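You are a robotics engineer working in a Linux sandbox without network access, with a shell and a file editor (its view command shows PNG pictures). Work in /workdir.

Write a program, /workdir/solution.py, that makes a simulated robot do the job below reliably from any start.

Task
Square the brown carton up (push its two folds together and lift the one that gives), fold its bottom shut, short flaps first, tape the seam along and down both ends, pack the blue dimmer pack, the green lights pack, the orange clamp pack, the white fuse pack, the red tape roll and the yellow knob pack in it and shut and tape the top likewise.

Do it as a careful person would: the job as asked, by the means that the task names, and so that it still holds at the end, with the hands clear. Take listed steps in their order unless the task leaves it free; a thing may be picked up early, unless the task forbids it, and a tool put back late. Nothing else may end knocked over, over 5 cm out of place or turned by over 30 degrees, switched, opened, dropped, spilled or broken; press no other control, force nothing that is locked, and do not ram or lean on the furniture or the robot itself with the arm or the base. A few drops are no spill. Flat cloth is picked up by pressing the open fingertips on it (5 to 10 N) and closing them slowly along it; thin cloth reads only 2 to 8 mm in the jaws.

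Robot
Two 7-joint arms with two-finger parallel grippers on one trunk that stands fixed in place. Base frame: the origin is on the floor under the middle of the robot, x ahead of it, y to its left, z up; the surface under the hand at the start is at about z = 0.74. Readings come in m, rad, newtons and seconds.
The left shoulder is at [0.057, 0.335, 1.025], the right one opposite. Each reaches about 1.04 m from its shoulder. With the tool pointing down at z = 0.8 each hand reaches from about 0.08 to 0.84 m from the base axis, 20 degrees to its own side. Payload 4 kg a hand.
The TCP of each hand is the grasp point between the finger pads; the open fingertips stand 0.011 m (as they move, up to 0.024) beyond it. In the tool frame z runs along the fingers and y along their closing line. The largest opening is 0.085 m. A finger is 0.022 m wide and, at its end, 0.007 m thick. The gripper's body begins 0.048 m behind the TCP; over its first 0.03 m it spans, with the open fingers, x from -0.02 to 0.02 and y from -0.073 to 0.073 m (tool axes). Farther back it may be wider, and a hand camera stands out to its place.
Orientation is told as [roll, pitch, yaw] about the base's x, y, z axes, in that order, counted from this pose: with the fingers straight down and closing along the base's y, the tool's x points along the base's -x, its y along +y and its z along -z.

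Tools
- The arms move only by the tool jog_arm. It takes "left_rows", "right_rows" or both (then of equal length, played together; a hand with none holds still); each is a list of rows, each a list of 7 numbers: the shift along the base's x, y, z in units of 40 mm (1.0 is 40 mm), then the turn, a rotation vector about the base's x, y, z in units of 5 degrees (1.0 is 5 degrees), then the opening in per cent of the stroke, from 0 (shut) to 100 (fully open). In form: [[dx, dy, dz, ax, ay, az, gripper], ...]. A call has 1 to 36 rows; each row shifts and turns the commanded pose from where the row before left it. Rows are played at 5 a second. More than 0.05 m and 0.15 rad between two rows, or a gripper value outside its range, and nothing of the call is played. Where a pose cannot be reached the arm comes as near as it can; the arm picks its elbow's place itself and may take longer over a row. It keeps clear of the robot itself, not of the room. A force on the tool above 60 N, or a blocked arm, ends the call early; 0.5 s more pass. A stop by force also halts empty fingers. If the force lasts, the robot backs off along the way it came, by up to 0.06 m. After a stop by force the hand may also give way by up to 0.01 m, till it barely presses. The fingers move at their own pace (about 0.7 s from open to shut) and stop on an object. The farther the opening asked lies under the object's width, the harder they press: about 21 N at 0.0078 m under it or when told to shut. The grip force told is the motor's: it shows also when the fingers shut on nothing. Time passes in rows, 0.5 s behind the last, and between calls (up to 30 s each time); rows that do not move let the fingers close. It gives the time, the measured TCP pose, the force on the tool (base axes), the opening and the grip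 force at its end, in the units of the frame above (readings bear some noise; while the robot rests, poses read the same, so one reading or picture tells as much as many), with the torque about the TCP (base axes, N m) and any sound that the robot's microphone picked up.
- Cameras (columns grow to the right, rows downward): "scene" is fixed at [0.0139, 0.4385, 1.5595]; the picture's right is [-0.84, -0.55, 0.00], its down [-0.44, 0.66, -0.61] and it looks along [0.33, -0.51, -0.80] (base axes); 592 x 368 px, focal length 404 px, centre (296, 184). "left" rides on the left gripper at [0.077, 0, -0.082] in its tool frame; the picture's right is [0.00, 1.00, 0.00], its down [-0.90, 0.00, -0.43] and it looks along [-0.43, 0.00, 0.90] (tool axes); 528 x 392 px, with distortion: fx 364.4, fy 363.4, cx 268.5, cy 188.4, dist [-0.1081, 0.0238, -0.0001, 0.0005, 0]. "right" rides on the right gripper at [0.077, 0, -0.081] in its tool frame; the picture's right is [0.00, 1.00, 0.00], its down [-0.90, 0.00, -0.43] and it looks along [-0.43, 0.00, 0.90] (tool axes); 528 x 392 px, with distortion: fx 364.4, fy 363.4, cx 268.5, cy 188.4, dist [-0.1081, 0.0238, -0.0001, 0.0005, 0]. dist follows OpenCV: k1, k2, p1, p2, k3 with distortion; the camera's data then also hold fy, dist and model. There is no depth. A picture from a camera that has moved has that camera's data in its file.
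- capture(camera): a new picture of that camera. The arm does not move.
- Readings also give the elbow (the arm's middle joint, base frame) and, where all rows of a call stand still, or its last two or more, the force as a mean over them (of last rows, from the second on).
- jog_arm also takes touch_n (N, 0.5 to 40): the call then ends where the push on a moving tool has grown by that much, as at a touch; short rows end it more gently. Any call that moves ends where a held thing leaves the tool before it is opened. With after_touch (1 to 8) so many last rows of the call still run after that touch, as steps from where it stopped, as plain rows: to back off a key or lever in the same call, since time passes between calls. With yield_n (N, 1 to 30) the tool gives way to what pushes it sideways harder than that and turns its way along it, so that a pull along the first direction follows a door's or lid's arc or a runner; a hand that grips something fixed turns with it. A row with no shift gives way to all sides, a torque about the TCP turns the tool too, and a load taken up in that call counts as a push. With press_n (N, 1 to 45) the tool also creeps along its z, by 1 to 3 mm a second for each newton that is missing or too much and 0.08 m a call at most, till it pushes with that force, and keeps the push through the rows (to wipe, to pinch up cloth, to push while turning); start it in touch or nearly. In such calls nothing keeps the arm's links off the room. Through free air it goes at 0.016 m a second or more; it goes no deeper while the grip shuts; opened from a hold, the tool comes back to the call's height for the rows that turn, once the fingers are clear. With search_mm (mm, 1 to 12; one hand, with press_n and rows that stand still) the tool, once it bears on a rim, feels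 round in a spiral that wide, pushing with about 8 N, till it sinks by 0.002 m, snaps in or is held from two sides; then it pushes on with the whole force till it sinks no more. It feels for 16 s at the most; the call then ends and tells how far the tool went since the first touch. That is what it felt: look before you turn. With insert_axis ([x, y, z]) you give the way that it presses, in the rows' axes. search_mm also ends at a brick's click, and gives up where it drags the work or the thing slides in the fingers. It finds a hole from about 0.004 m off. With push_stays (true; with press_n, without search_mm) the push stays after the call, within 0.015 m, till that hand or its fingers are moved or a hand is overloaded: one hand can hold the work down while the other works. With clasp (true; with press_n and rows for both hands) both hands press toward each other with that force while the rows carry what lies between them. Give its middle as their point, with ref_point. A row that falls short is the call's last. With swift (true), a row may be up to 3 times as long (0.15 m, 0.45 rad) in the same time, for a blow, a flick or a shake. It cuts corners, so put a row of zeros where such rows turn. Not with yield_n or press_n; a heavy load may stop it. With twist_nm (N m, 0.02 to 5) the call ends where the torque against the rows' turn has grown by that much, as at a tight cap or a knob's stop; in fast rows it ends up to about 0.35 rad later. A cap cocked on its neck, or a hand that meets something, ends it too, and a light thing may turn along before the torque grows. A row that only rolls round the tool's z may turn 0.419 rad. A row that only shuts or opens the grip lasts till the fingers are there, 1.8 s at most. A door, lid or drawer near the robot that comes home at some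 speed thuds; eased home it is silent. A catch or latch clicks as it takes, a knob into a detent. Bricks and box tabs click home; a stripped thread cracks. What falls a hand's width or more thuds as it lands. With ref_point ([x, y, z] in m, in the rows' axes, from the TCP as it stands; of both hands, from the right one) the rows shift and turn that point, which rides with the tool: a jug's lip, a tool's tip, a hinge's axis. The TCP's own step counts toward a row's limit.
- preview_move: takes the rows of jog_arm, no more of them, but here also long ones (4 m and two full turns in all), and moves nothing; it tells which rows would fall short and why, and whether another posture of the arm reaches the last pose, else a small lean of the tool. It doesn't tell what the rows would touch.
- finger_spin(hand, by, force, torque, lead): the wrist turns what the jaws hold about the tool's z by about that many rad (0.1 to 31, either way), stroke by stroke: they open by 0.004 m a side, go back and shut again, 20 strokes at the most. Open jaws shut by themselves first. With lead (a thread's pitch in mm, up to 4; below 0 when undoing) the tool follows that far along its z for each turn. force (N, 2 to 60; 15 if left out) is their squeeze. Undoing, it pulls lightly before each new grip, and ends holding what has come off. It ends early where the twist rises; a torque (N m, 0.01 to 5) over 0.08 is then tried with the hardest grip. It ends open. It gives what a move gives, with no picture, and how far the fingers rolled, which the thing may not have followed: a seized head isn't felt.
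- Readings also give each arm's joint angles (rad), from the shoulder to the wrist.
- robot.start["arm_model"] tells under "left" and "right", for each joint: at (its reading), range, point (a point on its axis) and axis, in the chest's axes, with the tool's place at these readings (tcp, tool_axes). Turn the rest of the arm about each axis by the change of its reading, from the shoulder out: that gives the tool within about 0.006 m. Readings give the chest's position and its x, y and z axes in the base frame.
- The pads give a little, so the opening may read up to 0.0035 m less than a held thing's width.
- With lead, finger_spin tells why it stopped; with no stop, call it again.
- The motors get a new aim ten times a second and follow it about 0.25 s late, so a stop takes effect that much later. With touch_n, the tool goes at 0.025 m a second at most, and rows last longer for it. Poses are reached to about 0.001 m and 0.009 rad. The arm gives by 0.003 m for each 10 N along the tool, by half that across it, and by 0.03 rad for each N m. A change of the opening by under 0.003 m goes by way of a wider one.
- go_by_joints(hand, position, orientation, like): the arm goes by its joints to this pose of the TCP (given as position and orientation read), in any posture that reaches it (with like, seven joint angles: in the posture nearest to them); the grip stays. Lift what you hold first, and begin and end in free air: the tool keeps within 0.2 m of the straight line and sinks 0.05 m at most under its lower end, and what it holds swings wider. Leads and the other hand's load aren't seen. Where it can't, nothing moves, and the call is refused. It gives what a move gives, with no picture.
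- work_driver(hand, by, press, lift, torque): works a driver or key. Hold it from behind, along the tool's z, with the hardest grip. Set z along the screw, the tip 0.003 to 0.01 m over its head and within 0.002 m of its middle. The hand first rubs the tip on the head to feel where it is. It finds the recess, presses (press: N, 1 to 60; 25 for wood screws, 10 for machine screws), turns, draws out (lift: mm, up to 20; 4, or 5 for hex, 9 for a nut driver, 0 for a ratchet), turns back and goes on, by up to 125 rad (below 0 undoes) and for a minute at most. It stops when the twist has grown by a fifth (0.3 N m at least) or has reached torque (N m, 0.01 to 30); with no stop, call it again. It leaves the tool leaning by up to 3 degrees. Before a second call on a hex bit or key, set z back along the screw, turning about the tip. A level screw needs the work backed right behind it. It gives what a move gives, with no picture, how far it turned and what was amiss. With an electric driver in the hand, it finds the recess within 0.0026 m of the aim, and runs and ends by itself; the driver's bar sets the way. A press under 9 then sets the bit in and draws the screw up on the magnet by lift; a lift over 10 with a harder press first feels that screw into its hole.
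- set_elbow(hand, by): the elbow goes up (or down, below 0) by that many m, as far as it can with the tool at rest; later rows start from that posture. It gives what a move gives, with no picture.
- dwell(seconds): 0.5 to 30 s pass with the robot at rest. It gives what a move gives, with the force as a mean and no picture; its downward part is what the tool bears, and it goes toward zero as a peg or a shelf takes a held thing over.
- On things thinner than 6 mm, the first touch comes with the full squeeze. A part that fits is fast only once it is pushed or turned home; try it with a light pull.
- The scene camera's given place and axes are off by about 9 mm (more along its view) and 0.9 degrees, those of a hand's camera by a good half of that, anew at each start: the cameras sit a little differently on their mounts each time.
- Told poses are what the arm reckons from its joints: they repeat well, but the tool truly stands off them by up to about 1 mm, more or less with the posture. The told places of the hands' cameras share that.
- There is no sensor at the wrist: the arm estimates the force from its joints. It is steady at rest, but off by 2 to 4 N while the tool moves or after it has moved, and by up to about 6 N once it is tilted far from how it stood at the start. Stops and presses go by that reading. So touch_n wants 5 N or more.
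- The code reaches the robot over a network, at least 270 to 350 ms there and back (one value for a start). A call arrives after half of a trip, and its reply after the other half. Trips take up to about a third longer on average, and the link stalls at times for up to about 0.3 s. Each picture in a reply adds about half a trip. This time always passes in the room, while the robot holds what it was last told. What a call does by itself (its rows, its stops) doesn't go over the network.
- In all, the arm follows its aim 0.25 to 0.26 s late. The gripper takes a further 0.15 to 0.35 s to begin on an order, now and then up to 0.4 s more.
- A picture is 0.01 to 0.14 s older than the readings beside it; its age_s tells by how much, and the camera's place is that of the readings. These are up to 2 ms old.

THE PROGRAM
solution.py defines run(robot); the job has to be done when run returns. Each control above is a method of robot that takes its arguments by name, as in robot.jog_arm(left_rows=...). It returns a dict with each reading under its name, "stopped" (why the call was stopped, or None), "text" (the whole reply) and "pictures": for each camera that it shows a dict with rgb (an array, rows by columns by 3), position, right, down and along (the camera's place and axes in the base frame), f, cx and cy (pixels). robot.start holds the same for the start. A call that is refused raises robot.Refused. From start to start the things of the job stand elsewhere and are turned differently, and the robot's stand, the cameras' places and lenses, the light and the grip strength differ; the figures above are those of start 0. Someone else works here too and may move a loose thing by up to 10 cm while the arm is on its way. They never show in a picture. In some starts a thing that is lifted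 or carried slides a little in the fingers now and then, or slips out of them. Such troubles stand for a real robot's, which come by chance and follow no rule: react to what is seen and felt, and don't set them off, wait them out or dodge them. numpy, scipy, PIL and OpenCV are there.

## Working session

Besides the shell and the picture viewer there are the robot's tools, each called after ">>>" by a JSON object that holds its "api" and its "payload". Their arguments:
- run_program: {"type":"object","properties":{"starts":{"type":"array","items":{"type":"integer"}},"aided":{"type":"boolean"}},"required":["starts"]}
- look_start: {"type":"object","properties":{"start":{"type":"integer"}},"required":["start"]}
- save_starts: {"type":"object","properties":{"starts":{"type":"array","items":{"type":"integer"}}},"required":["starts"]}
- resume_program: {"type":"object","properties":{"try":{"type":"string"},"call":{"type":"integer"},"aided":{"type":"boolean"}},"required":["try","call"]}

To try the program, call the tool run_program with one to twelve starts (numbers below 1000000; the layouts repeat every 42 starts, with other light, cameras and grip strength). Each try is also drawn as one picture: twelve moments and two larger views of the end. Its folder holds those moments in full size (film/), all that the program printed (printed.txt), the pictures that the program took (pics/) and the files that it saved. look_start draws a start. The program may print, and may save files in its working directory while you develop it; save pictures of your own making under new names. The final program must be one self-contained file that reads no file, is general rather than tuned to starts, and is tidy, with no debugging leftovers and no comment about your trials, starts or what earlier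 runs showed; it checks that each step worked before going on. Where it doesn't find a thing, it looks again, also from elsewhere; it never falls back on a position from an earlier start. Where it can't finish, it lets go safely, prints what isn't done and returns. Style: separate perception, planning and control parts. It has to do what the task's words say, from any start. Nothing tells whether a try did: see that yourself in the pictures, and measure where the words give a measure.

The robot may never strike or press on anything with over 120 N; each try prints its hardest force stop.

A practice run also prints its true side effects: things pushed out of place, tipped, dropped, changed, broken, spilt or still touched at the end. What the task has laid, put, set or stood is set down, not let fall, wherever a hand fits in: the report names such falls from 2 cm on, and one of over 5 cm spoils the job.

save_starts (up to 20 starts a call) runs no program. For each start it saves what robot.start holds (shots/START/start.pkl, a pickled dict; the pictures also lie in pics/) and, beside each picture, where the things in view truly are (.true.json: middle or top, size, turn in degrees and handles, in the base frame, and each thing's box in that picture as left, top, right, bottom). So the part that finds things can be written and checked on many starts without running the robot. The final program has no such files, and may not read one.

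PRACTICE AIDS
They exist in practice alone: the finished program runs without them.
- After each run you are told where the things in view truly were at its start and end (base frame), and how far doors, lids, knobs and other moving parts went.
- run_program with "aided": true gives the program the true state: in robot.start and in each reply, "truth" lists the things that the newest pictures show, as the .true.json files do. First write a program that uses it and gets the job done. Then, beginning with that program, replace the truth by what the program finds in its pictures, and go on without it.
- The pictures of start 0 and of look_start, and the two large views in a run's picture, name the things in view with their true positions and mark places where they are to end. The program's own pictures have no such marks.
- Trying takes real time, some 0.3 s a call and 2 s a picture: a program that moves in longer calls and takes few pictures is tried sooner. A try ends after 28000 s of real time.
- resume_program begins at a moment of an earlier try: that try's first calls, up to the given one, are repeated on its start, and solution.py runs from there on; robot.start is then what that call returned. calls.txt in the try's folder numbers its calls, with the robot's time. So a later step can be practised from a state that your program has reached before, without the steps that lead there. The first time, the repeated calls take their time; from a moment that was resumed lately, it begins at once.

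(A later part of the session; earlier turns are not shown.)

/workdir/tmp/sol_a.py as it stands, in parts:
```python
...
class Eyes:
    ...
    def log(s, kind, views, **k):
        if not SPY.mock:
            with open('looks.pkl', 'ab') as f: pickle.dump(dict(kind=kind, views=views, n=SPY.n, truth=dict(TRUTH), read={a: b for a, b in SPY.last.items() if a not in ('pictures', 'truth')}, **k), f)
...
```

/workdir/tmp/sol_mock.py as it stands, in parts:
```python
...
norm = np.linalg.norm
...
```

```bash
cd /workdir && cat src/e2_models.py; sed -n 44,56p runs/074_start114/log.txt | cut -c1-600
```

```text
# ---------------------------------------------------------------- perception: models
# A model is a thing's look in its own frame: solid blocks, which show edges and hide each other, and level rings.

Block = namedtuple('Block', 'pose half colour ends')                # ends: how plain the edges of its -z and +z ends are
Ring = namedtuple('Ring', 'centre inner outer colour')
Marks = namedtuple('Marks', 'points directions weights paints')     # what one camera should see of a model
Fit = namedtuple('Fit', 'pose shape edges colour seen')             # shares of edges and colour found, and of the thing in view

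SLIT = 0.0025                       # each flap is narrower than its wall by twice this
BLOCK_EDGES = [(k, np.roll((0, a, b), k)) for k in range(3) for a in (-1, 1) for b in (-1, 1)]
SLACKS = np.array([0, 2, 4, 7, 11])


def block(low, high, colour=None, pose=np.eye(4), ends=(1, 1)):
    low, high = vec(*low), vec(*high)
    return Block(pose @ frame((low + high) / 2), np.abs(high - low) / 2, colour, ends)


def panel(pose, width, hinge, lower, upper):
    """A wall, which reaches along y and z from its pose, and its two flaps, folded toward -x by these angles."""
    creases = [0.15 + 0.45 * abs(sin(angle)) for angle in (lower, upper)]
    return [block((-CARD / 2, -width, -hinge), (CARD / 2, width, hinge), 'brown', pose, creases)] + [
        block((-CARD / 2, SLIT - width, 0), (CARD / 2, width - SLIT, end * (FLAP + CARD / 2)), 'brown',
              pose @ frame((0, 0, end * hinge), ry(-end * angle)), (crease, 1)[::end])
        for end, angle, crease in zip((-1, 1), (lower, upper), creases)]


def flat_model():
    """The upper layer: a short wall and a long one, with their flaps."""
    return (panel(frame((0, (LENGTH - WIDTH) / 2, 0.0085), ry(-90)), WIDTH / 2, RIM - CARD, 0, 0)
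            + panel(frame((0, -WIDTH, 0.011), ry(-90)), LENGTH / 2, RIM, 0, 0))


def carton_model(shut, shear, *angles):
    """The upper flaps are folded in by the angles given, in the order of their sides: +x, +y, -x, -y."""
    parts, half = [], vec(LENGTH + CARD, WIDTH + CARD) / 2
    skew = np.array([(1, sin(shear)), (0, cos(shear))])
    for i, angle in enumerate(angles):
        short = i % 2 == 0
        pose = frame((*(skew @ (half * (cos(90 * i), sin(90 * i)))), 0), rz(90 * i - shear * short))
        parts += panel(pose, *((WIDTH / 2, RIM - CARD) if short else (LENGTH / 2, RIM)), 90 * shut, angle)
    return parts


def gun_model():
    """What shows from above of the gun on its side: roll, hub, handle and roller."""
    roll = vec(-0.105, 0.0605, 0.023)
    return [Ring(roll, 0.0385, 0.055, None), Ring(roll, 0, 0.0375, 'slate'), Ring(EZ * 0.027, 0, ROLLER, None),
            block((-0.297, 0.023, -0.009), (-0.167, 0.044, 0.01), 'slate')]


def good_model(good):
    if 'roll' in good.name:
        return [Ring(EZ * good.high[2], 0.015, good.high[0], good.colour)]
    return [block(good.low, good.high, good.colour)]


def model_of(thing, shape=()):
    if isinstance(thing, Carton):
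        tape = block((-END, -TAPE / 2, TOP - 0.001), (END, TAPE / 2, TOP + 0.0015), 'orange', ends=(0, 0.5))
        return carton_model(thing.shut, *shape) + [tape] * (thing.long == 90)
    if isinstance(thing, Good):
        return good_model(thing)
    if thing is FLAT:
        return flat_model()
    if thing is LEAFLET:
        return [block((0, thing.low[1], 0), (0.003, thing.high[1], thing.high[2] / cos(LEAN)), 'white', frame(R=ry(LEAN)))]
    return gun_model() if thing is GUN else [block(thing.low, thing.high, 'slate')]


def usual_shape(thing):
    """Shear and flap angles of a carton that is as it should be."""
    return vec(0, *(thing.short, thing.long) * 2) if isinstance(thing, Carton) else vec()


def spread(half, spacing):
    n = max(1, round(2 * half / spacing))
    return half * ((2 * np.arange(n) + 1) / n - 1)


def block_marks(part, eye, spacing):
    """Edges of a block that face the eye, as rows (point, direction, weight), and points of the faces that do."""
    eye = apply(inverse(part.pose), eye)
    facing = np.sign(eye) * (np.abs(eye) > part.half)
    edges, faces = [np.zeros((0, 7))], [np.zeros((0, 3))]
    for k, corner in BLOCK_EDGES:
        shown = (corner * facing > 0).sum()
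        if shown and part.half[k] > 0.006:
            along = spread(part.half[k], spacing)[:, None] * np.eye(3)[k]
            plain = (1.0, 0.6)[shown - 1] * (part.ends[0], 1, part.ends[1])[corner[2] + 1]
            rest = np.tile([*part.pose[:3, k], plain * 2 * part.half[k] / len(along)], (len(along), 1))
            edges.append(np.hstack([apply(part.pose, corner * part.half + along), rest]))
    for k in np.flatnonzero(facing):
        if np.delete(part.half, k).min() > 0.006 and abs(eye[k]) - part.half[k] > 0.2 * norm(eye):
            grid = [[facing[k] * part.half[k]] if j == k else spread(part.half[j], 2 * spacing) for j in range(3)]
            faces.append(apply(part.pose, list(itertools.product(*grid))))
    return np.vstack(edges), np.vstack(faces)


def ring_marks(ring, eye, spacing):
    def circle(radius):
        a = spread(np.pi * radius, spacing) / radius
        out = np.column_stack([np.cos(a), np.sin(a), 0 * a])
        return np.column_stack([ring.centre + radius * out, np.cross(EZ, out), np.full(len(a), spacing)])

    return np.vstack([circle(radius) for radius in (ring.inner, ring.outer) if radius]), circle((ring.inner + ring.outer) / 2)[:, :3]


def unhidden(points, eye, blocks):
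    """Which points no block hides from the eye."""
    if not blocks:
        return np.ones(len(points), bool)
    into = inverse(np.array([part.pose for part in blocks]))
    half = np.array([part.half - 0.0005 for part in blocks])[:, None]
    start, end = (p @ into[:, :3, :3].transpose(0, 2, 1) + into[:, None, :3, 3] for p in (points, eye[None]))
    low, high = ((bound - start) / (end - start + 1e-12) for bound in (-half, half))
    enter, leave = np.minimum(low, high).max(2), np.maximum(low, high).min(2)
    return ~((enter < leave) & (leave > 0) & (enter < 1)).any(0)


def marks_of(model, pose, view, spacing):
    eye = apply(inverse(pose), place(view.pose))
    blocks = [part for part in model if isinstance(part, Block)]
    parts = [(block_marks if isinstance(part, Block) else ring_marks)(part, eye, spacing) for part in model]
    edges = np.vstack([edges for edges, _ in parts])
    edges = edges[unhidden(edges[:, :3], eye, blocks)]
    sight = edges[:, :3] - eye
    weights = edges[:, 6] * norm(np.cross(edges[:, 3:6], sight), axis=1) / norm(sight, axis=1)
    paints = {colour: np.vstack([faces for part, (_, faces) in zip(model, parts) if part.colour == colour])
              for colour in {part.colour for part in model} - {None}}
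    return Marks(edges[:, :3], edges[:, 3:6], weights, {c: p[unhidden(p, eye, blocks)] for c, p in paints.items()})


# ---------------------------------------------------------------- perception: fitting

def evidence(view, marks, poses, slack):
    """For each pose: length of the edges found, within `slack` m; length of those in view; share of the colour found."""
    cameras = np.float32(view.K @ (inverse(view.pose) @ poses)[:, :3])

    def project(points):
        u, v, depth = np.moveaxis(cameras[:, :, :3] @ np.float32(points.T) + cameras[:, :, 3:], 1, 0)
        depth = np.maximum(depth, 0.005)
        return u / depth, v / depth, depth

    u, v, depth = project(marks.points)
    du, dv, dd = np.moveaxis(cameras[:, :, :3] @ np.float32(marks.directions.T), 1, 0)
    bearing = np.rint(np.arctan2(dv - v * dd, du - u * dd) * (BEARINGS / np.pi)).astype(np.int32) % BEARINGS
    index = view.index(u, v)
    pixels = slack * view.K[0, 0] / np.median(depth[len(poses) // 2])
    found = view.edges(int(SLACKS[np.abs(SLACKS - pixels).argmin()])).ravel()[bearing * view.clear.size + index] @ marks.weights / 100
    painted = [view.colour(colour).ravel()[view.index(*project(points)[:2])] for colour, points in marks.paints.items()]
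    painted = np.hstack([np.zeros((len(poses), 0)), *painted])
    return found, view.clear.ravel()[index] @ marks.weights, painted.sum(1) / max(painted.shape[1], 1)


class Fitter:
    """Finds the pose, and for a carton the shape, at which a thing's model agrees best with some views."""

    def __init__(self, thing, views):
        self.thing, self.views = thing, views
        self.spacing = np.clip(thing.size.max() / 25, 0.004, 0.012)
        self.colour_weight = 0.6 if isinstance(thing, Good) else 0.25

    def marks(self, pose, shape, spacing=None):
        model = model_of(self.thing, shape)
        return [marks_of(model, pose, view, spacing or self.spacing) for view in self.views]

    def measure(self, marks, poses, slack):
        """Edge length found and in view, colour found, and edge length in all."""
        chunks = np.array_split(poses, len(poses) // 2000 + 1)
        parts = np.array([np.hstack([evidence(view, m, chunk, slack) for chunk in chunks]) for view, m in zip(self.views, marks)])
        return *parts.sum(0), sum(m.weights.sum() for m in marks)

    def scores(self, marks, poses, slack):
        found, _, colour, length = self.measure(marks, poses, slack)
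        return found / length + self.colour_weight * colour / len(self.views)

    def around(self, pose, xs, ys, yaws):
        """Poses on the same level: shifted, and turned about the thing's middle."""
        x, y, yaw = (a.ravel() for a in np.meshgrid(xs, ys, yaws))
        poses, middle = np.tile(pose, (len(x), 1, 1)), apply(pose, self.thing.middle)
        turns = Rotation.from_rotvec(np.radians(yaw)[:, None] * EZ).as_matrix()
        poses[:, :3, :3] = turns @ pose[:3, :3]
        poses[:, :3, 3] = turns @ (place(pose) - middle) + middle + np.column_stack([x, y, 0 * x])
        return poses

    def turn_for(self, step):
        """The turn that moves the thing's ends by `step`."""
        return np.degrees(step / (0.45 * self.thing.size.max()))

    def settle(self, pose, shape, steps):
        """Climb to the best pose close by."""
        marks, grid = self.marks(pose, shape), np.arange(-2, 3)
        for step in steps:
            poses = self.around(pose, grid * step, grid * step, grid * self.turn_for(step))
            scores = self.scores(marks, poses, 0.5 * step)
            pose = poses[scores.argmax()]
        return scores.max(), pose

    def tumble(self, pose):
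        """The same for a thing that may lie at any height and tilt."""
        steps = np.random.default_rng(0).normal(0, 1, (1000, 6)) * np.linspace(0, 1, 1000)[:, None] ** 0.5
        for step in np.geomspace(0.008, 0.0006, 14):
            poses = np.tile(pose, (len(steps), 1, 1))
            poses[:, :3, :3] = Rotation.from_rotvec(steps[:, 3:] * np.radians(self.turn_for(step))).as_matrix() @ pose[:3, :3]
            poses[:, :3, 3] += steps[:, :3] * step
            sunk = np.maximum(0, TABLE_Z - (poses[:, 2, :3] @ self.thing.corners.T).min(1) - poses[:, 2, 3] - 0.003)
            pose = poses[(self.scores(self.marks(pose, ()), poses, 0.4 * step) - 20 * sunk).argmax()]
            steps = np.roll(steps, 1, 1)
        return pose

    def candidates(self, near, shape, reach, turn, count=10):
        """The likeliest of the poses within `reach` (along x and y) and `turn` of a pose, each from a place of its own."""
        step = np.clip(self.thing.size.max() / 28, 0.005, 0.01)
        xs, ys, yaws = (np.linspace(-r, r, int(2 * r / s) // 2 * 2 + 3) for r, s in zip((*reach, turn), (step, step, self.turn_for(step))))
        marks = self.marks(near, shape, 2.2 * self.spacing)
        poses = self.around(near, xs, ys, yaws)
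        scores, best = self.scores(marks, poses, 0.7 * step), []
        ends = poses[:, :2] @ np.column_stack([self.thing.corners[[0, -1]], (1, 1)]).T
        while len(best) < count and scores.max() > -1:
            best.append(scores.argmax())
            scores[np.abs(ends - ends[best[-1]]).max((1, 2)) < 2.2 * step] = -1
        return poses[best]

    def reshape(self, pose, shape, wide):
        """Try other values for the shear and for each flap's angle; what is usual is a little favoured."""
        usual = usual_shape(self.thing)
        for i in range(1 if self.thing.long == 90 else len(shape)):
            values = np.arange(-24, 109, 4) if wide and i else shape[i] + np.arange(-3, 4) * (1.6 if wide else 1.2 if i else 0.5)
            trials = [np.r_[shape[:i], value, shape[i + 1:]] for value in values]
            worths = []
            for trial in trials:
                found, seen, _, _ = self.measure(self.marks(pose, trial), pose[None], 0.002 if wide else 0)
                worths.append((found[0] - 0.12 * seen[0]) / len(self.views) - 0.012 * np.log1p(((trial[i] - usual[i]) / 6) ** 2))
            shape = trials[np.argmax(worths)]
        return shape

    def result(self, pose, shape):
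        marks = self.marks(pose, shape)
        found, seen, colour = np.hstack([evidence(view, m, pose[None], 0) for view, m in zip(self.views, marks)])
        shares = seen / [max(m.weights.sum(), 1e-3) for m in marks]
        return Fit(pose, shape, found.sum() / max(seen.sum(), 1e-3), colour.sum() / max(shares.sum(), 1e-3), shares.max())

    def worth(self, fit):
        return (fit.edges + self.colour_weight * fit.colour) * fit.seen

    def best_pose(self, near, shape, reach, turn, favour=0.01):
        """The best pose far and wide; it has to beat the best one close by with `favour` to spare."""
        scores, poses = zip(*(self.settle(pose, shape, (0.004, 0.002)) for pose in (near, *self.candidates(near, shape, reach, turn))))
        return poses[np.argmax(np.r_[scores[0] + favour, scores[1:]])]

    def finish(self, pose, shape, passes=(True, False, False)):
        """Fit shape and pose by turns; `passes` tells for each turn whether the shape may change widely."""
        for wide in passes if len(shape) else ():
            shape = self.reshape(pose, shape, wide)
            _, pose = self.settle(pose, shape, (0.0012,))
        return self.result(self.settle(pose, shape, (0.001, 0.0004))[1], shape)

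    def with_leaning_flaps(self, fit):
        """An open carton's long flaps may lean, which looks much like a shift of the whole: try that, too."""
        shapes = [fit.shape * (1, 1, 0, 1, 0) + (0, 0, lean, 0, lean) for lean in (-7, 0, 5)]
        fits = [self.finish(self.best_pose(fit.pose, shape, (0.016, 0.016), 2, favour=0), shape, (False, False)) for shape in shapes]
        return max([fit] + fits, key=self.worth)
(74, 'jog_arm', {'left_rows': [[-0.09581010524290501, -0.20152967104919983, 0.4548277253662386, 0.9223334568469672, -0.713403509836491, -1.1486645420242856, 99.99999999999999], [-0.09581010524290501, -0.20152967104919983, 0.4548277253662386, 0.9223334568469665, -0.713403509836492, -1.1486645420242867, 99.99999999999999], [-0.09581010524290501, -0.20152967104919983, 0.45482772536623584, 0.9223334568469668, -0.7134035098364897, -1.148664542024284, 99.99999999999999], [-0.09581010524290501, -0.20152967104920053, 0.4548277253662386, 0.9223334568469665, -0.713403509836492, -1.1486645420242878, 99.9
(76, 'jog_arm', {'left_rows': [[0.021724493414344848, 0.4468982994467213, 0.14100043419398856, -0.18213726756341936, 0.3288221547559943, 1.5882024168331674, 99.99999999999999], [0.021724493414344848, 0.446898299446722, 0.14100043419398856, -0.18213726756341905, 0.328822154755994, 1.5882024168331663, 99.99999999999999], [0.021724493414344848, 0.4468982994467213, 0.14100043419398856, -0.1821372675634198, 0.3288221547559942, 1.5882024168331685, 99.99999999999999], [0.02172449341434346, 0.4468982994467213, 0.1410004341939941, -0.1821372675634192, 0.3288221547559938, 1.5882024168331659, 99.99999999
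(78, 'go_by_joints', {'hand': 'left', 'position': [0.26750857920262705, -0.15628982710085065, 1.01430602659471], 'orientation': [0.27120071346516084, -0.31516695740352496, -2.1364013550901273], 'like': [0.8768611860925417, 0.31387078192318657, -0.2867712770175238, 1.6920596265605605, -0.030621241025296342, 0.7491598193525988, -2.162867162455968]}, {'stopped': None, 't': 291.6, 'left_position': [0.2678, -0.1562, 1.0142], 'left_orientation': [0.271, -0.314, -2.137], 'left_ft_force': [2.3, -0.1, -0.3], 'left_wrist_torque': [-0.02, -0.06, -0.12], 'left_width': 0.0853, 'left_grasp_force': 0.0, 'lef
(79, 'go_by_joints', {'hand': 'left', 'position': [0.3383990345987757, -0.030717228436916932, 0.9323925585159287], 'orientation': [0.4094561292000968, -0.5372708709430885, -1.5907158626803093], 'like': [0.8897223721850834, 0.2137415638463732, -0.044542554035047546, 2.332119253121121, -0.4892424820505927, -0.07568036129480248, -2.094734324911936]}, {'stopped': None, 't': 295.0, 'left_position': [0.3384, -0.0308, 0.9326], 'left_orientation': [0.407, -0.539, -1.592], 'left_ft_force': [2.0, 0.1, 0.0], 'left_wrist_torque': [-0.29, -0.1, -0.15], 'left_width': 0.0853, 'left_grasp_force': 0.0, 'left_j
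(80, 'jog_arm', {'left_rows': [[-2.413503059628397e-05, 0.002069289077078623, -0.005186037101770347, 0.019313281622333776, -0.024569579112321032, 0.029140529608881277, 70.58823529411764], [0.0, 0.0, 0.0, 0.0, 0.0, 0.0, 70.58823529411764], [0.0, 0.0, 0.0, 0.0, 0.0, 0.0, 70.58823529411764], [0.0, 0.0, 0.0, 0.0, 0.0, 0.0, 70.58823529411764]], 'right_rows': [[0.0, 0.0, 0.0, 0.0, 0.0, 0.0, 70.58823529411764], [0.2758988195739595, 0.9602411053774753, -0.03193596653842945, 0.711026341711919, 0.06829496992034283, 1.2129981512182986, 70.58823529411764], [0.2758988195739581, 0.960241105377474, -0.031935
(83, 'jog_arm', {'left_rows': [[0.03704604357397945, -0.14115910244268592, 0.28238130517691806, 0.3786096692146163, -0.5311936880530075, -1.5128344769070845, 99.99999999999999], [0.037046043573980836, -0.141159102442686, 0.2823813051769153, 0.3786096692146166, -0.5311936880530077, -1.5128344769070847, 99.99999999999999], [0.03704604357397945, -0.141159102442686, 0.28238130517691806, 0.3786096692146163, -0.5311936880530083, -1.5128344769070845, 99.99999999999999], [0.037046043573980836, -0.141159102442686, 0.28238130517691806, 0.3786096692146166, -0.5311936880530076, -1.5128344769070847, 99.999
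(85, 'jog_arm', {'left_rows': [[-0.0395948773528193, 0.14371131351817445, -0.28167552557627484, -0.37713678263402145, 0.5336773945136722, 1.511806363374649, 70.58823529411764], [-0.03959487735282069, 0.14371131351817376, -0.28167552557627484, -0.377136782634022, 0.5336773945136718, 1.5118063633746468, 70.58823529411764], [-0.0395948773528193, 0.14371131351817445, -0.28167552557627484, -0.377136782634022, 0.5336773945136717, 1.5118063633746488, 70.58823529411764], [-0.03959487735282069, 0.14371131351817376, -0.28167552557627484, -0.377136782634022, 0.5336773945136726, 1.5118063633746488, 70.588
(88, 'jog_arm', {'left_rows': [[0.07621505632360026, 0.5759770658840832, 1.018977424559625, 0.6276803548987895, -0.10105288395111153, -0.9641645888895175, 99.99999999999999], [0.07621505632360026, 0.5759770658840832, 1.0189774245596221, 0.6276803548987896, -0.10105288395111152, -0.9641645888895176, 99.99999999999999], [0.07621505632360026, 0.575977065884083, 1.018977424559625, 0.6276803548987901, -0.10105288395111241, -0.9641645888895176, 99.99999999999999], [0.07621505632360026, 0.5759770658840834, 1.018977424559625, 0.6276803548987895, -0.10105288395111131, -0.9641645888895178, 99.9999999999
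(90, 'jog_arm', {'left_rows': [[-0.02479107620686205, 0.3067843778951973, 0.31769283024152273, -0.8361257347230462, 0.13442905772705088, 1.2903712386585289, 70.58823529411764], [-0.024791076206860663, 0.3067843778951973, 0.3176928302415172, -0.8361257347230462, 0.1344290577270504, 1.2903712386585302, 70.58823529411764], [-0.02479107620686205, 0.3067843778951973, 0.31769283024152273, -0.8361257347230465, 0.13442905772705088, 1.290371238658529, 70.58823529411764], [-0.02479107620686205, 0.3067843778951973, -0.4323071697584835, -0.8361257347230454, 0.13442905772705066, 1.2903712386585298, 70.5882
(93, 'jog_arm', {'left_rows': [[-0.0024976381607796916, -0.007862488419210865, -0.8325620123672578, 0.022024407590396006, 0.007954121449245722, 0.0020308330512612788, 70.58823529411764], [-0.0024976381607810794, -0.007862488419210778, -0.832562012367255, 0.02202440759039776, 0.007954121449246324, 0.002030833051261028, 70.58823529411764], [-0.0024976381607796916, -0.007862488419210865, -0.8325620123672578, 0.022024407590396384, 0.007954121449245545, 0.0020308330512611686, 70.58823529411764], [0.04685885777465232, -0.22857972764989312, 0.0, 0.0, 0.0, 0.0, 70.58823529411764], [0.04685885777465232
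(94, 'jog_arm', {'left_rows': [[0.0, 0.0, 0.37500000000000033, 0.0, 0.0, 0.0, 70.58823529411764], [0.14935346054623655, 0.07673481723024511, 0.3202738616508327, -0.05759912190751069, 1.0012112889244609, -0.14464125339255435, 70.58823529411764], [0.14935346054623516, 0.07673481723024511, 0.32027386165082994, -0.05759912190751167, 1.0012112889244604, -0.144641253392554, 70.58823529411764], [0.15612646406581304, 0.07497102142872153, 0.26401088981210796, -0.05759912190751104, 1.0012112889244607, -0.14464125339255424, 70.58823529411764], [0.15612646406581165, 0.07497102142872153, 0.2640108898121079
(95, 'jog_arm', {'left_rows': [[0.02033633997445411, 0.2324454295547406, 0.0, 0.0, 0.0, 0.0, 70.58823529411764], [0.020336339974452722, 0.2324454295547406, 0.0, 0.0, 0.0, 0.0, 70.58823529411764], [0.02033633997445411, 0.2324454295547406, 0.0, 0.0, 0.0, 0.0, 70.58823529411764], [0.0, 0.0, 0.8333333333333331, 0.0, 0.0, 0.0, 70.58823529411764], [0.0, 0.0, 0.8333333333333331, 0.0, 0.0, 0.0, 70.58823529411764], [0.0, 0.0, 0.8333333333333331, 0.0, 0.0, 0.0, 70.58823529411764]], 'right_rows': [[-0.02033633997445411, -0.23244542955474026, 0.0, 0.0, 0.0, 0.0, 70.58823529411764], [-0.020336339974452722,
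(96, 'go_by_joints', {'hand': 'right', 'position': [0.39969786101973515, -0.2418801650993328, 1.1499815153795458], 'orientation': [-0.28438997968933577, -0.5717984698194346, 2.195933134124941], 'like': [-0.5518081979963507, 0.17023934752997638, -0.35989991403123056, 1.5417145951247173, -0.5370512683046649, 1.6494347294787106, -0.8250766215742804]}, {'stopped': None, 't': 354.9, 'left_position': [0.4515, 0.0231, 0.9677], 'left_orientation': [-1.276, -0.183, -1.114], 'left_ft_force': [3.9, 3.3, -0.3], 'left_wrist_torque': [0.05, -0.12, 0.02], 'left_width': 0.0603, 'left_grasp_force': 0.2, 'left_
```

```bash
cd /workdir && for d in runs/06[0-9]_* runs/07[0-9]_*; do [ -f $d/out.txt ] && awk -v d=$d '/STEP/{step=$4} /find LYING/{ly=$0} /clasped/{c=1; cl=$0; t=""} c&&/TEXT/{t=t" "substr($0,1,60)} /landed/{ if(c){ if (step==2) print d, substr(ly,index(ly,"e0.")), "|", substr(cl,index(cl,"L F")), "|", substr($0,index($0,"L F")), t; else if (t!="") print d, "step",step,t}; c=0}' $d/out.txt; done | sed 's/ \+/ /g; s/w6[0-9.]*//g' | cut -c6-260 | tail -70
```

```text
061_start76 e0.39 c1.05 s0.83 [-2 0 5 -2 0] err [ -0.7 -10. 0. 0. ] | L F[-1. 6. 4.] e[ 0. 6. -1.]  R F[ 6. -10. 2.] e[-0. -6. 1.]  | L F[4. 6. 3.] e[3. 6. 1.]  R F[ -0. -13. 0.] e[ 0. -6. 2.]  
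061_start78 e0.38 c1.04 s0.84 [-2 2 1 0 2] err [-1.4 -9.3 0. 0.8] | L F[0. 9. 5.] e[-0. 6. -1.]  R F[ 1. -11. 1.] e[ 1. -6. 1.]  | L F[ 5. 10. 6.] e[2. 5. 2.]  R F[ -2. -15. 5.] e[ 0. -6. 2.]  
061_start79 e0.50 c1.05 s0.91 [0 2 0 1 5] err [-1.2 -4.5 0. -0.1] | L F[ 1. 10. 2.] e[ 2. 6. -1.]  R F[ 1. -9. -1.] e[ 1. -7. 1.]  | L F[-0. 13. 8.] e[3. 5. 1.]  R F[ 1. -10. 7.] e[-0. -6. 2.]  
061_start80 e0.39 c1.08 s0.83 [ 0 -1 -1 1 4] err [ 0.4 -4.5 0. 0.5] | L F[-1. 8. 2.] e[ 1. 6. -1.]  R F[ -2. -11. 0.] e[-0. -7. 1.]  | L F[2. 9. 9.] e[2. 6. 1.]  R F[ -1. -17. -2.] e[-1. -6. 1.]  
061_start81 e0.39 c0.98 s0.85 [0 0 0 0 2] err [-0.8 -6.2 0. 0.1] | L F[ 1. 11. 2.] e[ 1. 6. -1.]  R F[ 2. -8. 1.] e[ 1. -7. 1.]  | L F[ 2. 13. 2.] e[2. 6. 0.]  R F[ 1. -13. 3.] e[ 0. -5. 2.]  
061_start82 e0.42 c1.02 s0.94 [ 3 2 -1 1 6] err [-1.5 -2.1 0. 0.9] | L F[-3. 11. 2.] e[ 0. 5. -1.]  R F[ 1. -11. 3.] e[ 1. -7. -0.]  | L F[ 2. 12. 6.] e[3. 6. 2.]  R F[ -0. -13. 7.] e[ 1. -6. 2.]  
061_start82 step 7 [159] TEXT ['stopped in row 5 (right hand): the held thing
061_start83 e0.39 c1.02 s0.83 [2 0 0 0 4] err [-0.8 -1.7 0. 0.2] | L F[ 1. 12. 3.] e[ 1. 6. -1.]  R F[ -1. -13. 0.] e[-1. -7. -1.]  | L F[-1. 15. 5.] e[2. 6. 2.]  R F[ -2. -12. 7.] e[ 1. -6. 1.]  
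061_start84 e0.47 c1.09 s0.87 [ 0 -1 0 0 4] err [-1.8 -5.1 0. -0.1] | L F[-3. 12. 4.] e[-2. 7. -0.]  R F[ 4. -10. -0.] e[ 1. -5. -1.]  | L F[ 0. 21. 7.] e[1. 6. 2.]  R F[ 0. -15. 8.] e[ 0. -5. 2.]  [55] TEXT ['stopped in row 7 (left hand): the held thing 
061_start84 step 7 [166] TEXT ['stopped in row 6 (right hand): the held thing
061_start85 e0.39 c0.98 s0.85 [1 1 1 0 4] err [-1.4 -6.1 0. -0. ] | L F[ 1. 12. 2.] e[ 2. 6. -1.]  R F[ -1. -11. 1.] e[ 0. -6. 0.]  | L F[ 2. 12. 6.] e[3. 5. 1.]  R F[ -0. -12. 4.] e[ 0. -7. 1.]  
064_start86 e0.37 c1.00 s0.91 [-3 0 0 1 5] err [-1.4 -9.7 0. 0.3] | L F[-4. 9. 3.] e[-0. 5. -1.]  R F[ 5. -10. 3.] e[ 2. -6. 2.]  | L F[-1. 10. 1.] e[3. 6. 1.]  R F[-3. -8. 5.] e[ 1. -6. 2.]  
064_start86 step 7 [167] TEXT ['stopped in row 3 (right hand): the held thing
064_start88 e0.40 c0.96 s0.92 [ 0 0 -1 0 4] err [-1.4 -5.1 0. 0.1] | L F[2. 9. 2.] e[ 0. 5. -1.]  R F[ 2. -9. 2.] e[ 0. -6. 1.]  | L F[ 3. 11. 3.] e[3. 5. 2.]  R F[ -1. -12. 5.] e[ 1. -6. 2.]  
064_start89 e0.48 c1.06 s0.93 [ 0 -1 0 0 2] err [-0.9 -7.9 0. 0.3] | L F[-4. 13. 4.] e[-2. 6. -1.]  R F[ 2. -11. 2.] e[ 0. -7. 1.]  | L F[ 2. 13. 7.] e[3. 5. 2.]  R F[ -3. -14. 6.] e[ 1. -7. 2.]  
064_start90 e0.38 c1.04 s0.83 [0 0 0 0 4] err [-1.3 -7.2 0. 0.2] | L F[-1. 10. 2.] e[ 0. 5. -0.]  R F[ 0. -9. 1.] e[ 1. -7. 1.]  | L F[ 1. 12. 5.] e[2. 6. 1.]  R F[ -1. -11. 6.] e[ 1. -6. 2.]  
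064_start91 e0.45 c1.01 s0.89 [ 3 -1 0 0 4] err [-0.9 -1.8 0. 0.4] | L F[-1. 9. 3.] e[ 1. 5. -1.]  R F[ 1. -9. 1.] e[ 0. -6. -0.]  | L F[4. 9. 6.] e[2. 5. 2.]  R F[ -1. -13. 3.] e[ 1. -7. 1.]  
064_start92 e0.38 c1.06 s0.83 [-2 -1 0 1 4] err [-1. -8.5 0. 0.2] | L F[-2. 10. 2.] e[-0. 5. -1.]  R F[ 0. -8. 1.] e[ 0. -7. 0.]  | L F[ 2. 10. 7.] e[2. 5. 2.]  R F[ -2. -15. 2.] e[ 1. -7. 2.] w57.6 
064_start93 e0.38 c0.98 s0.84 [ 0 -2 0 0 2] err [-0.5 -6.7 0. 0.6] | L F[ 3. 10. 1.] e[-0. 6. -1.]  R F[ 4. -11. 3.] e[ 2. -6. 1.]  | L F[6. 9. 5.] e[2. 5. 1.]  R F[ -1. -12. 4.] e[ 1. -7. 1.]  
064_start94 e0.35 c1.03 s0.90 [ 2 1 0 2 -7] err [-1.4 -4.4 0. 0.2] | L F[-4. 14. 4.] e[-1. 6. -1.]  R F[ 1. -9. 0.] e[ 1. -5. 1.]  | L F[-1. 18. 5.] e[2. 5. 1.]  R F[ 0. -12. 3.] e[ 1. -5. 2.]  
064_start95 e0.32 c1.04 s0.88 [2 0 0 4 6] err [-0.3 -4.1 0. 0.6] | L F[-2. 8. 1.] e[ 0. 5. -1.]  R F[ 2. -11. -0.] e[ 0. -7. 0.]  | L F[ 2. 11. 3.] e[2. 5. 1.]  R F[ -1. -14. 4.] e[-1. -7. 1.]  
072_start100 e0.35 c1.09 s0.88 [ 0 -5 0 0 1] err [-3.5 -6.9 0. 1. ] | L F[-2. 12. 4.] e[-2. 5. -1.]  R F[ 1. -12. 3.] e[ 1. -7. -0.]  | L F[ 1. 15. 9.] e[2. 4. 4.]  R F[ -0. -14. 7.] e[ 1. -7. 2.]  
072_start101 e0.40 c1.04 s0.82 [-2 -1 -1 1 4] err [-0.9 -9.5 0. 0.3] | L F[-2. 12. 5.] e[-1. 6. -1.]  R F[ 1. -11. -0.] e[ 0. -7. 0.]  | L F[ 1. 17. 8.] e[-2. 5. 5.]  R F[ 0. -16. 6.] e[ 0. -7. 3.]  [47] TEXT ['stopped in row 8 (left hand): the held thing
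072_start102 e0.36 c1.07 s0.80 [0 0 0 1 6] err [-1.3 -7.9 0. 0.1] | L F[-2. 11. 3.] e[-1. 6. -1.]  R F[ 1. -9. 5.] e[ 2. -5. 0.]  | L F[ 1. 14. 4.] e[2. 6. 1.]  R F[ 0. -14. 4.] e[ 1. -4. 1.]  
072_start104 e0.48 c1.01 s0.88 [2 1 0 1 5] err [ 0.1 -3.9 0. -0.2] | L F[1. 9. 1.] e[ 1. 6. -0.]  R F[ 2. -6. -0.] e[ 0. -6. -0.]  | L F[ 0. 11. 6.] e[2. 5. 1.]  R F[ 1. -12. 3.] e[ 1. -6. 0.]  
072_start105 e0.38 c1.01 s0.88 [0 0 0 1 5] err [-1.1 -6.1 0. 0.4] | L F[-2. 12. 2.] e[ 0. 6. -1.]  R F[ 1. -8. -2.] e[ 0. -6. 1.]  | L F[ 0. 13. 2.] e[3. 6. 1.]  R F[ -4. -10. 5.] e[-1. -6. 2.]  
072_start96 e0.39 c1.04 s0.82 [-1 0 0 0 1] err [ 0.4 -5.4 0. 0.2] | L F[-3. 9. 2.] e[ 1. 6. -1.]  R F[ 2. -10. 2.] e[ 1. -7. 1.]  | L F[-0. 11. 6.] e[3. 6. 2.]  R F[ 0. -13. 4.] e[ 0. -7. 1.]  
072_start97 e0.38 c1.01 s0.82 [ 0 0 0 -2 -2] err [-0.4 -5.6 0. -0.3] | L F[ 0. 12. 4.] e[ 0. 6. -1.]  R F[ 4. -8. 2.] e[ 0. -6. 1.]  | L F[ 4. 15. 4.] e[2. 6. 2.]  R F[ 0. -12. 3.] e[ 1. -5. 2.]  
072_start98 e0.29 c1.04 s0.81 [ 0 -1 1 4 4] err [-0.3 -5.8 0. 0.7] | L F[-2. 13. 6.] e[-1. 6. -1.]  R F[ 1. -8. 1.] e[ 1. -6. 1.]  | L F[ 4. 11. 5.] e[3. 5. 2.]  R F[ 0. -15. 3.] e[ 0. -7. 1.]  
072_start99 e0.48 c0.97 s0.78 [ 0 0 0 -2 -1] err [-0.1 -4.3 0. -0.1] | L F[0. 8. 2.] e[ 1. 5. -1.]  R F[ 1. -10. 5.] e[ 0. -5. 0.]  | L F[2. 9. 0.] e[2. 5. 1.]  R F[ -0. -12. -1.] e[ 1. -4. -1.] w75.1 
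074_start106 e0.39 c1.03 s0.90 [3 0 0 1 5] err [-1. -3.1 0. 0.3] | L F[-2. 11. 3.] e[ 2. 6. -1.]  R F[ -1. -14. 0.] e[-0. -6. 0.]  | L F[ 1. 16. 6.] e[3. 5. 2.]  R F[ -3. -18. 4.] e[-1. -6. 2.]  
074_start108 e0.36 c0.98 s0.87 [ 3 1 0 -2 -3] err [ 0.6 -0.5 0. -0.4] | L F[-1. 12. 5.] e[ 1. 6. -1.]  R F[ -3. -13. 2.] e[ 0. -7. 1.]  | L F[ 0. 12. 3.] e[3. 5. 0.]  R F[ -2. -13. 8.] e[-1. -6. 2.]  
074_start109 e0.42 c1.04 s0.89 [ 2 0 -1 0 3] err [-0.1 -2.4 0. -0.1] | L F[-2. 12. 5.] e[ 1. 6. -1.]  R F[ 2. -12. 2.] e[ 0. -7. -0.]  | L F[-1. 11. 3.] e[2. 6. 1.]  R F[ -1. -12. 6.] e[ 0. -5. 1.]  
074_start110 e0.41 c1.08 s0.82 [ 0 0 -1 1 4] err [-1.1 -3.6 0. 0.2] | L F[-0. 14. 4.] e[-0. 6. -1.]  R F[ 1. -9. -0.] e[ 1. -7. 0.]  | L F[-2. 12. 6.] e[2. 6. 2.]  R F[ -1. -13. 7.] e[ 1. -6. 2.]  
074_start111 e0.38 c1.00 s0.89 [ 0 -4 0 1 0] err [-0.7 -8.7 0. 0.2] | L F[-0. 9. 4.] e[-0. 5. -0.]  R F[ 2. -9. 2.] e[ 1. -7. 2.]  | L F[2. 9. 7.] e[0. 2. 6.]  R F[ -1. -15. 8.] e[-1. -9. 3.]  [54] TEXT ['stopped in row 6 (left hand): the held thing l
074_start112 e0.39 c0.92 s0.84 [0 0 0 0 3] err [-2.1 -6.5 0. -0.2] | L F[-3. 12. 6.] e[-1. 5. -1.]  R F[ 3. -8. -1.] e[ 1. -6. 0.]  | L F[ 1. 15. 9.] e[2. 5. 1.]  R F[ 1. -12. 4.] e[ 0. -5. 1.]  
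074_start113 e0.47 c1.04 s0.91 [3 0 0 0 2] err [-1.3 -2.9 0. 0.1] | L F[1. 8. 0.] e[ 2. 6. -1.]  R F[ -3. -11. 2.] e[ 0. -6. 0.]  | L F[ 1. 11. 4.] e[2. 5. 2.]  R F[ -2. -15. 6.] e[ 0. -6. 2.]  
074_start114 e0.36 c1.07 s0.84 [-2 0 -1 -2 -1] err [ 0.4 -6.7 0. -0.4] | L F[ 2. 12. 1.] e[-1. 6. -1.]  R F[ 0. -9. 1.] e[ 1. -7. -1.]  | L F[7. 5. 2.] e[-1. -0. 2.]  R F[-2. -2. -2.] e[-0. -1. -0.] w74.4 [50] TEXT ['stopped in row 7 (left hand): the held
074_start114 e0.25 c1.11 s0.87 [ 0 12 0 2 9] | L F[-0. 7. 0.] e[-2. 2. -1.]  R F[ 0. -4. -2.] e[ 1. -3. -1.]  | L F[5. 7. 3.] e[0. 0. 2.]  R F[-2. -2. 0.] e[ 0. -2. 0.]  
074_start147 e0.35 c1.05 s0.83 [-2 0 0 -4 -2] err [-1.4 -6.1 0. -0.3] | L F[-2. 13. 4.] e[ 0. 5. -0.]  R F[ 2. -8. 3.] e[ 0. -7. 0.]  | L F[ 2. 18. 9.] e[1. 4. 7.]  R F[ -1. -11. 9.] e[-1. -7. 4.]  [48] TEXT ['stopped in row 15 (left hand): the held thing
```

```bash
cd /workdir && ls runs/074_start114/pics | head -40; grep -E "^\((4[6-9]|5[0-2])," runs/074_start114/log.txt | python3 -c "
import sys
for l in sys.stdin:
    n,name,a,r=eval(l)
    print(n,name,len(a.get('left_rows',[])),{k:r[k] for k in r if k in('stopped','t','left_position','right_position','left_ft_force','right_ft_force','left_width','right_width','left_orientation','right_orientation')})
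"
```

```text
000_left.json
000_left.png
000_right.json
000_right.png
000_scene.json
000_scene.png
002_left.json
002_left.png
003_right.json
003_right.png
006_left.json
006_left.png
007_right.json
007_right.png
009_right.json
009_right.png
012_left.json
012_left.png
013_right.json
013_right.png
015_left.json
015_left.png
016_right.json
016_right.png
019_left.json
019_left.png
020_right.json
020_right.png
023_left.json
023_left.png
024_right.json
024_right.png
027_left.json
027_left.png
030_left.json
030_left.png
031_right.json
031_right.png
037_left.json
037_left.png
46 jog_arm 0 {'stopped': None, 't': 157.2, 'left_position': [0.3549, -0.1409, 0.9271], 'left_orientation': [0.499, -0.756, -1.892], 'left_ft_force': [3.2, 1.4, 1.0], 'left_width': 0.0603, 'right_position': [0.3596, -0.4304, 0.9299], 'right_orientation': [-0.787, -0.429, 2.009], 'right_ft_force': [-2.3, 1.6, -0.9], 'right_width': 0.0603}
49 jog_arm 6 {'stopped': None, 't': 161.1, 'left_position': [0.3554, -0.1631, 0.8269], 'left_orientation': [0.475, -0.752, -1.871], 'left_ft_force': [2.1, 12.0, 0.7], 'left_width': 0.0616, 'right_position': [0.3593, -0.4101, 0.8281], 'right_orientation': [-0.782, -0.426, 1.995], 'right_ft_force': [0.0, -9.0, 0.7], 'right_width': 0.0608}
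50 jog_arm 21 {'stopped': 'stopped in row 7 (left hand): the held thing left the tool; the commanded pose is now the measured one', 't': 163.4, 'left_position': [0.3811, -0.1261, 0.8856], 'left_orientation': [-0.063, -0.782, -1.511], 'left_ft_force': [3.8, 3.0, -1.3], 'left_width': 0.0595, 'right_position': [0.3769, -0.3743, 0.8873], 'right_orientation': [-0.358, -0.553, 1.763], 'right_ft_force': [-1.6, 1.5, -1.6], 'right_width': 0.0601}
51 jog_arm 15 {'stopped': None, 't': 167.8, 'left_position': [0.4437, -0.0278, 0.8674], 'left_orientation': [-1.33, -0.253, -0.864], 'left_ft_force': [6.7, 4.6, 1.8], 'left_width': 0.0619, 'right_position': [0.4249, -0.2629, 0.8731], 'right_orientation': [0.957, -0.359, 1.019], 'right_ft_force': [-2.5, -1.7, -1.7], 'right_width': 0.0744}
52 jog_arm 6 {'stopped': None, 't': 169.8, 'left_position': [0.4448, 0.0001, 0.9661], 'left_orientation': [-1.326, -0.25, -0.866], 'left_ft_force': [3.6, 1.0, -1.9], 'left_width': 0.0595, 'right_position': [0.4226, -0.2893, 0.9741], 'right_orientation': [0.953, -0.358, 1.02], 'right_ft_force': [-0.9, 0.5, -1.6], 'right_width': 0.0603}
```

```bash
cd /workdir && cat > tmp/lt.py <<'EOF'
import sys,glob,re,numpy as np
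for f in sorted(glob.glob('runs/0[5-9]*/out.txt')):
    d=f[:-8]; c=None; hits=[]
    for l in open(f):
        m=re.match(r'\[(\d+) .*STEP (\d+)',l)
        if m: step=int(m.group(2))
        m=re.match(r'\[(\d+) \d+s\] clasped',l)
        if m: c=int(m.group(1))
        m=re.match(r'\s*\[(\d+)\] TEXT.*left the tool',l)
        if m and c: hits.append((step,c,int(m.group(1))))
        if 'landed' in l: c=None
    if not hits: continue
    L={}
    for l in open(d+'/log.txt'):
        try: n,name,a,r=eval(l)
        except Exception: continue
        L[n]=(a,r)
    for step,c,n in hits:
        out=[]
        for k in (c,n,n+1):
            if k not in L: continue
            a,r=L[k]
            dl=np.subtract(r['left_position'],r['right_position'])
            ax=dl/np.linalg.norm(dl)
            out.append('d%.1f F %.0f %.0f w%.0f %.0f'%(1000*np.linalg.norm(dl),np.dot(r['left_ft_force'],ax),np.dot(r['right_ft_force'],ax),1000*r['left_width'],1000*r['right_width']))
        print(d[5:],step,L[n][1]['stopped'][11:28],' | '.join(out))
EOF
python3 tmp/lt.py; grep -n "clasp" -r old/*.md notes* 2>/dev/null | head; grep -l "clasp=True" -r . --include=*.py | head
```

```text
061_start82 7 row 5 (right hand d187.4 F 11 -12 w61 61 | d189.3 F 1 -1 w60 60 | d186.9 F 11 -14 w61 61
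061_start84 2 row 7 (left hand) d245.3 F 12 -10 w62 61 | d246.8 F 2 -2 w60 60 | d244.5 F 21 -15 w62 62
061_start84 7 row 6 (right hand d186.8 F 12 -9 w61 61 | d188.5 F 2 -1 w60 60 | d186.9 F 17 -15 w61 61
064_start86 7 row 3 (right hand d186.8 F 11 -10 w61 61 | d188.3 F 4 -2 w60 60 | d187.3 F 9 -11 w60 61
072_start101 2 row 8 (left hand) d247.1 F 12 -11 w61 61 | d249.3 F 2 -2 w60 60 | d246.4 F 17 -16 w62 62
074_start111 2 row 6 (left hand) d246.6 F 9 -9 w61 61 | d248.8 F 3 1 w60 60 | d245.5 F 9 -15 w62 62
074_start114 2 row 7 (left hand) d247.0 F 12 -9 w62 61 | d248.2 F 3 1 w60 60 | d235.9 F 5 -2 w62 74
074_start147 2 row 15 (left hand d247.2 F 13 -8 w61 61 | d248.8 F 3 1 w61 60 | d246.0 F 18 -11 w62 62
```

```bash
cd /workdir && cat > tmp/lt2.py <<'EOF'
import sys,glob,re,numpy as np,collections
C=collections.defaultdict(list)
for f in sorted(glob.glob('runs/07[24]*/out.txt')):
    d=f[:-8]; last=''; hits=[]
    for l in open(f):
        m=re.match(r'\[(\d+) .*STEP (\d+)',l)
        if m: step=int(m.group(2))
        m=re.match(r'\[(\d+) \d+s\] (\w+) L F',l)
        if m: last=(m.group(2),int(m.group(1)))
        m=re.match(r'\s*\[(\d+)\] TEXT.*row (\d+) \((\w+) hand.*left the tool',l)
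        if m: C[(step,last[0],int(m.group(1))-last[1],m.group(3))].append(int(m.group(2)))
for k in sorted(C): print(k,len(C[k]),C[k])
EOF
python3 tmp/lt2.py; sed -n 34,45p runs/074_start114/calls.txt | cut -c1-200; sed -n 49,53p runs/074_start114/calls.txt | cut -c1-300
```

```text
(1, 'open', 1, 'left') 14 [3, 13, 6, 5, 4, 8, 4, 3, 13, 9, 8, 10, 4, 7]
(1, 'open', 3, 'right') 8 [10, 7, 11, 12, 6, 7, 11, 8]
(1, 'push', 1, 'left') 3 [10, 10, 10]
(2, 'clasped', 1, 'left') 4 [8, 6, 7, 15]
(2, 'landed', 1, 'left') 6 [3, 3, 3, 3, 3, 3]
(2, 'landed', 1, 'right') 6 [3, 3, 3, 3, 3, 3]
(5, 'cut', 1, 'left') 13 [10, 9, 10, 10, 10, 10, 10, 10, 10, 10, 10, 10, 10]
(5, 'half', 1, 'left') 16 [3, 3, 3, 3, 3, 3, 3, 3, 3, 3, 3, 3, 3, 3, 3, 3]
(7, 'landed', 1, 'left') 12 [3, 3, 3, 3, 3, 3, 3, 3, 3, 3, 3, 3]
(7, 'landed', 1, 'right') 3 [3, 3, 3]
(16, 'cut', 1, 'left') 13 [9, 10, 10, 10, 10, 9, 10, 10, 10, 10, 10, 10, 9]
(16, 'half', 1, 'left') 16 [3, 3, 3, 3, 3, 3, 3, 3, 3, 3, 3, 3, 3, 3, 3, 3]
34 90.5 s jog_arm
35 93.4 s jog_arm
36 95.0 s jog_arm
37 103.0 s jog_arm
38 106.0 s jog_arm
39 108.6 s jog_arm
40 112.4 s jog_arm
41 112.8 s capture
42 118.5 s jog_arm
43 118.8 s capture
44 152.3 s jog_arm
45 156.2 s go_by_joints
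49 161.1 s jog_arm
50 163.4 s jog_arm
51 167.8 s jog_arm
52 169.8 s jog_arm
53 178.3 s jog_arm
```

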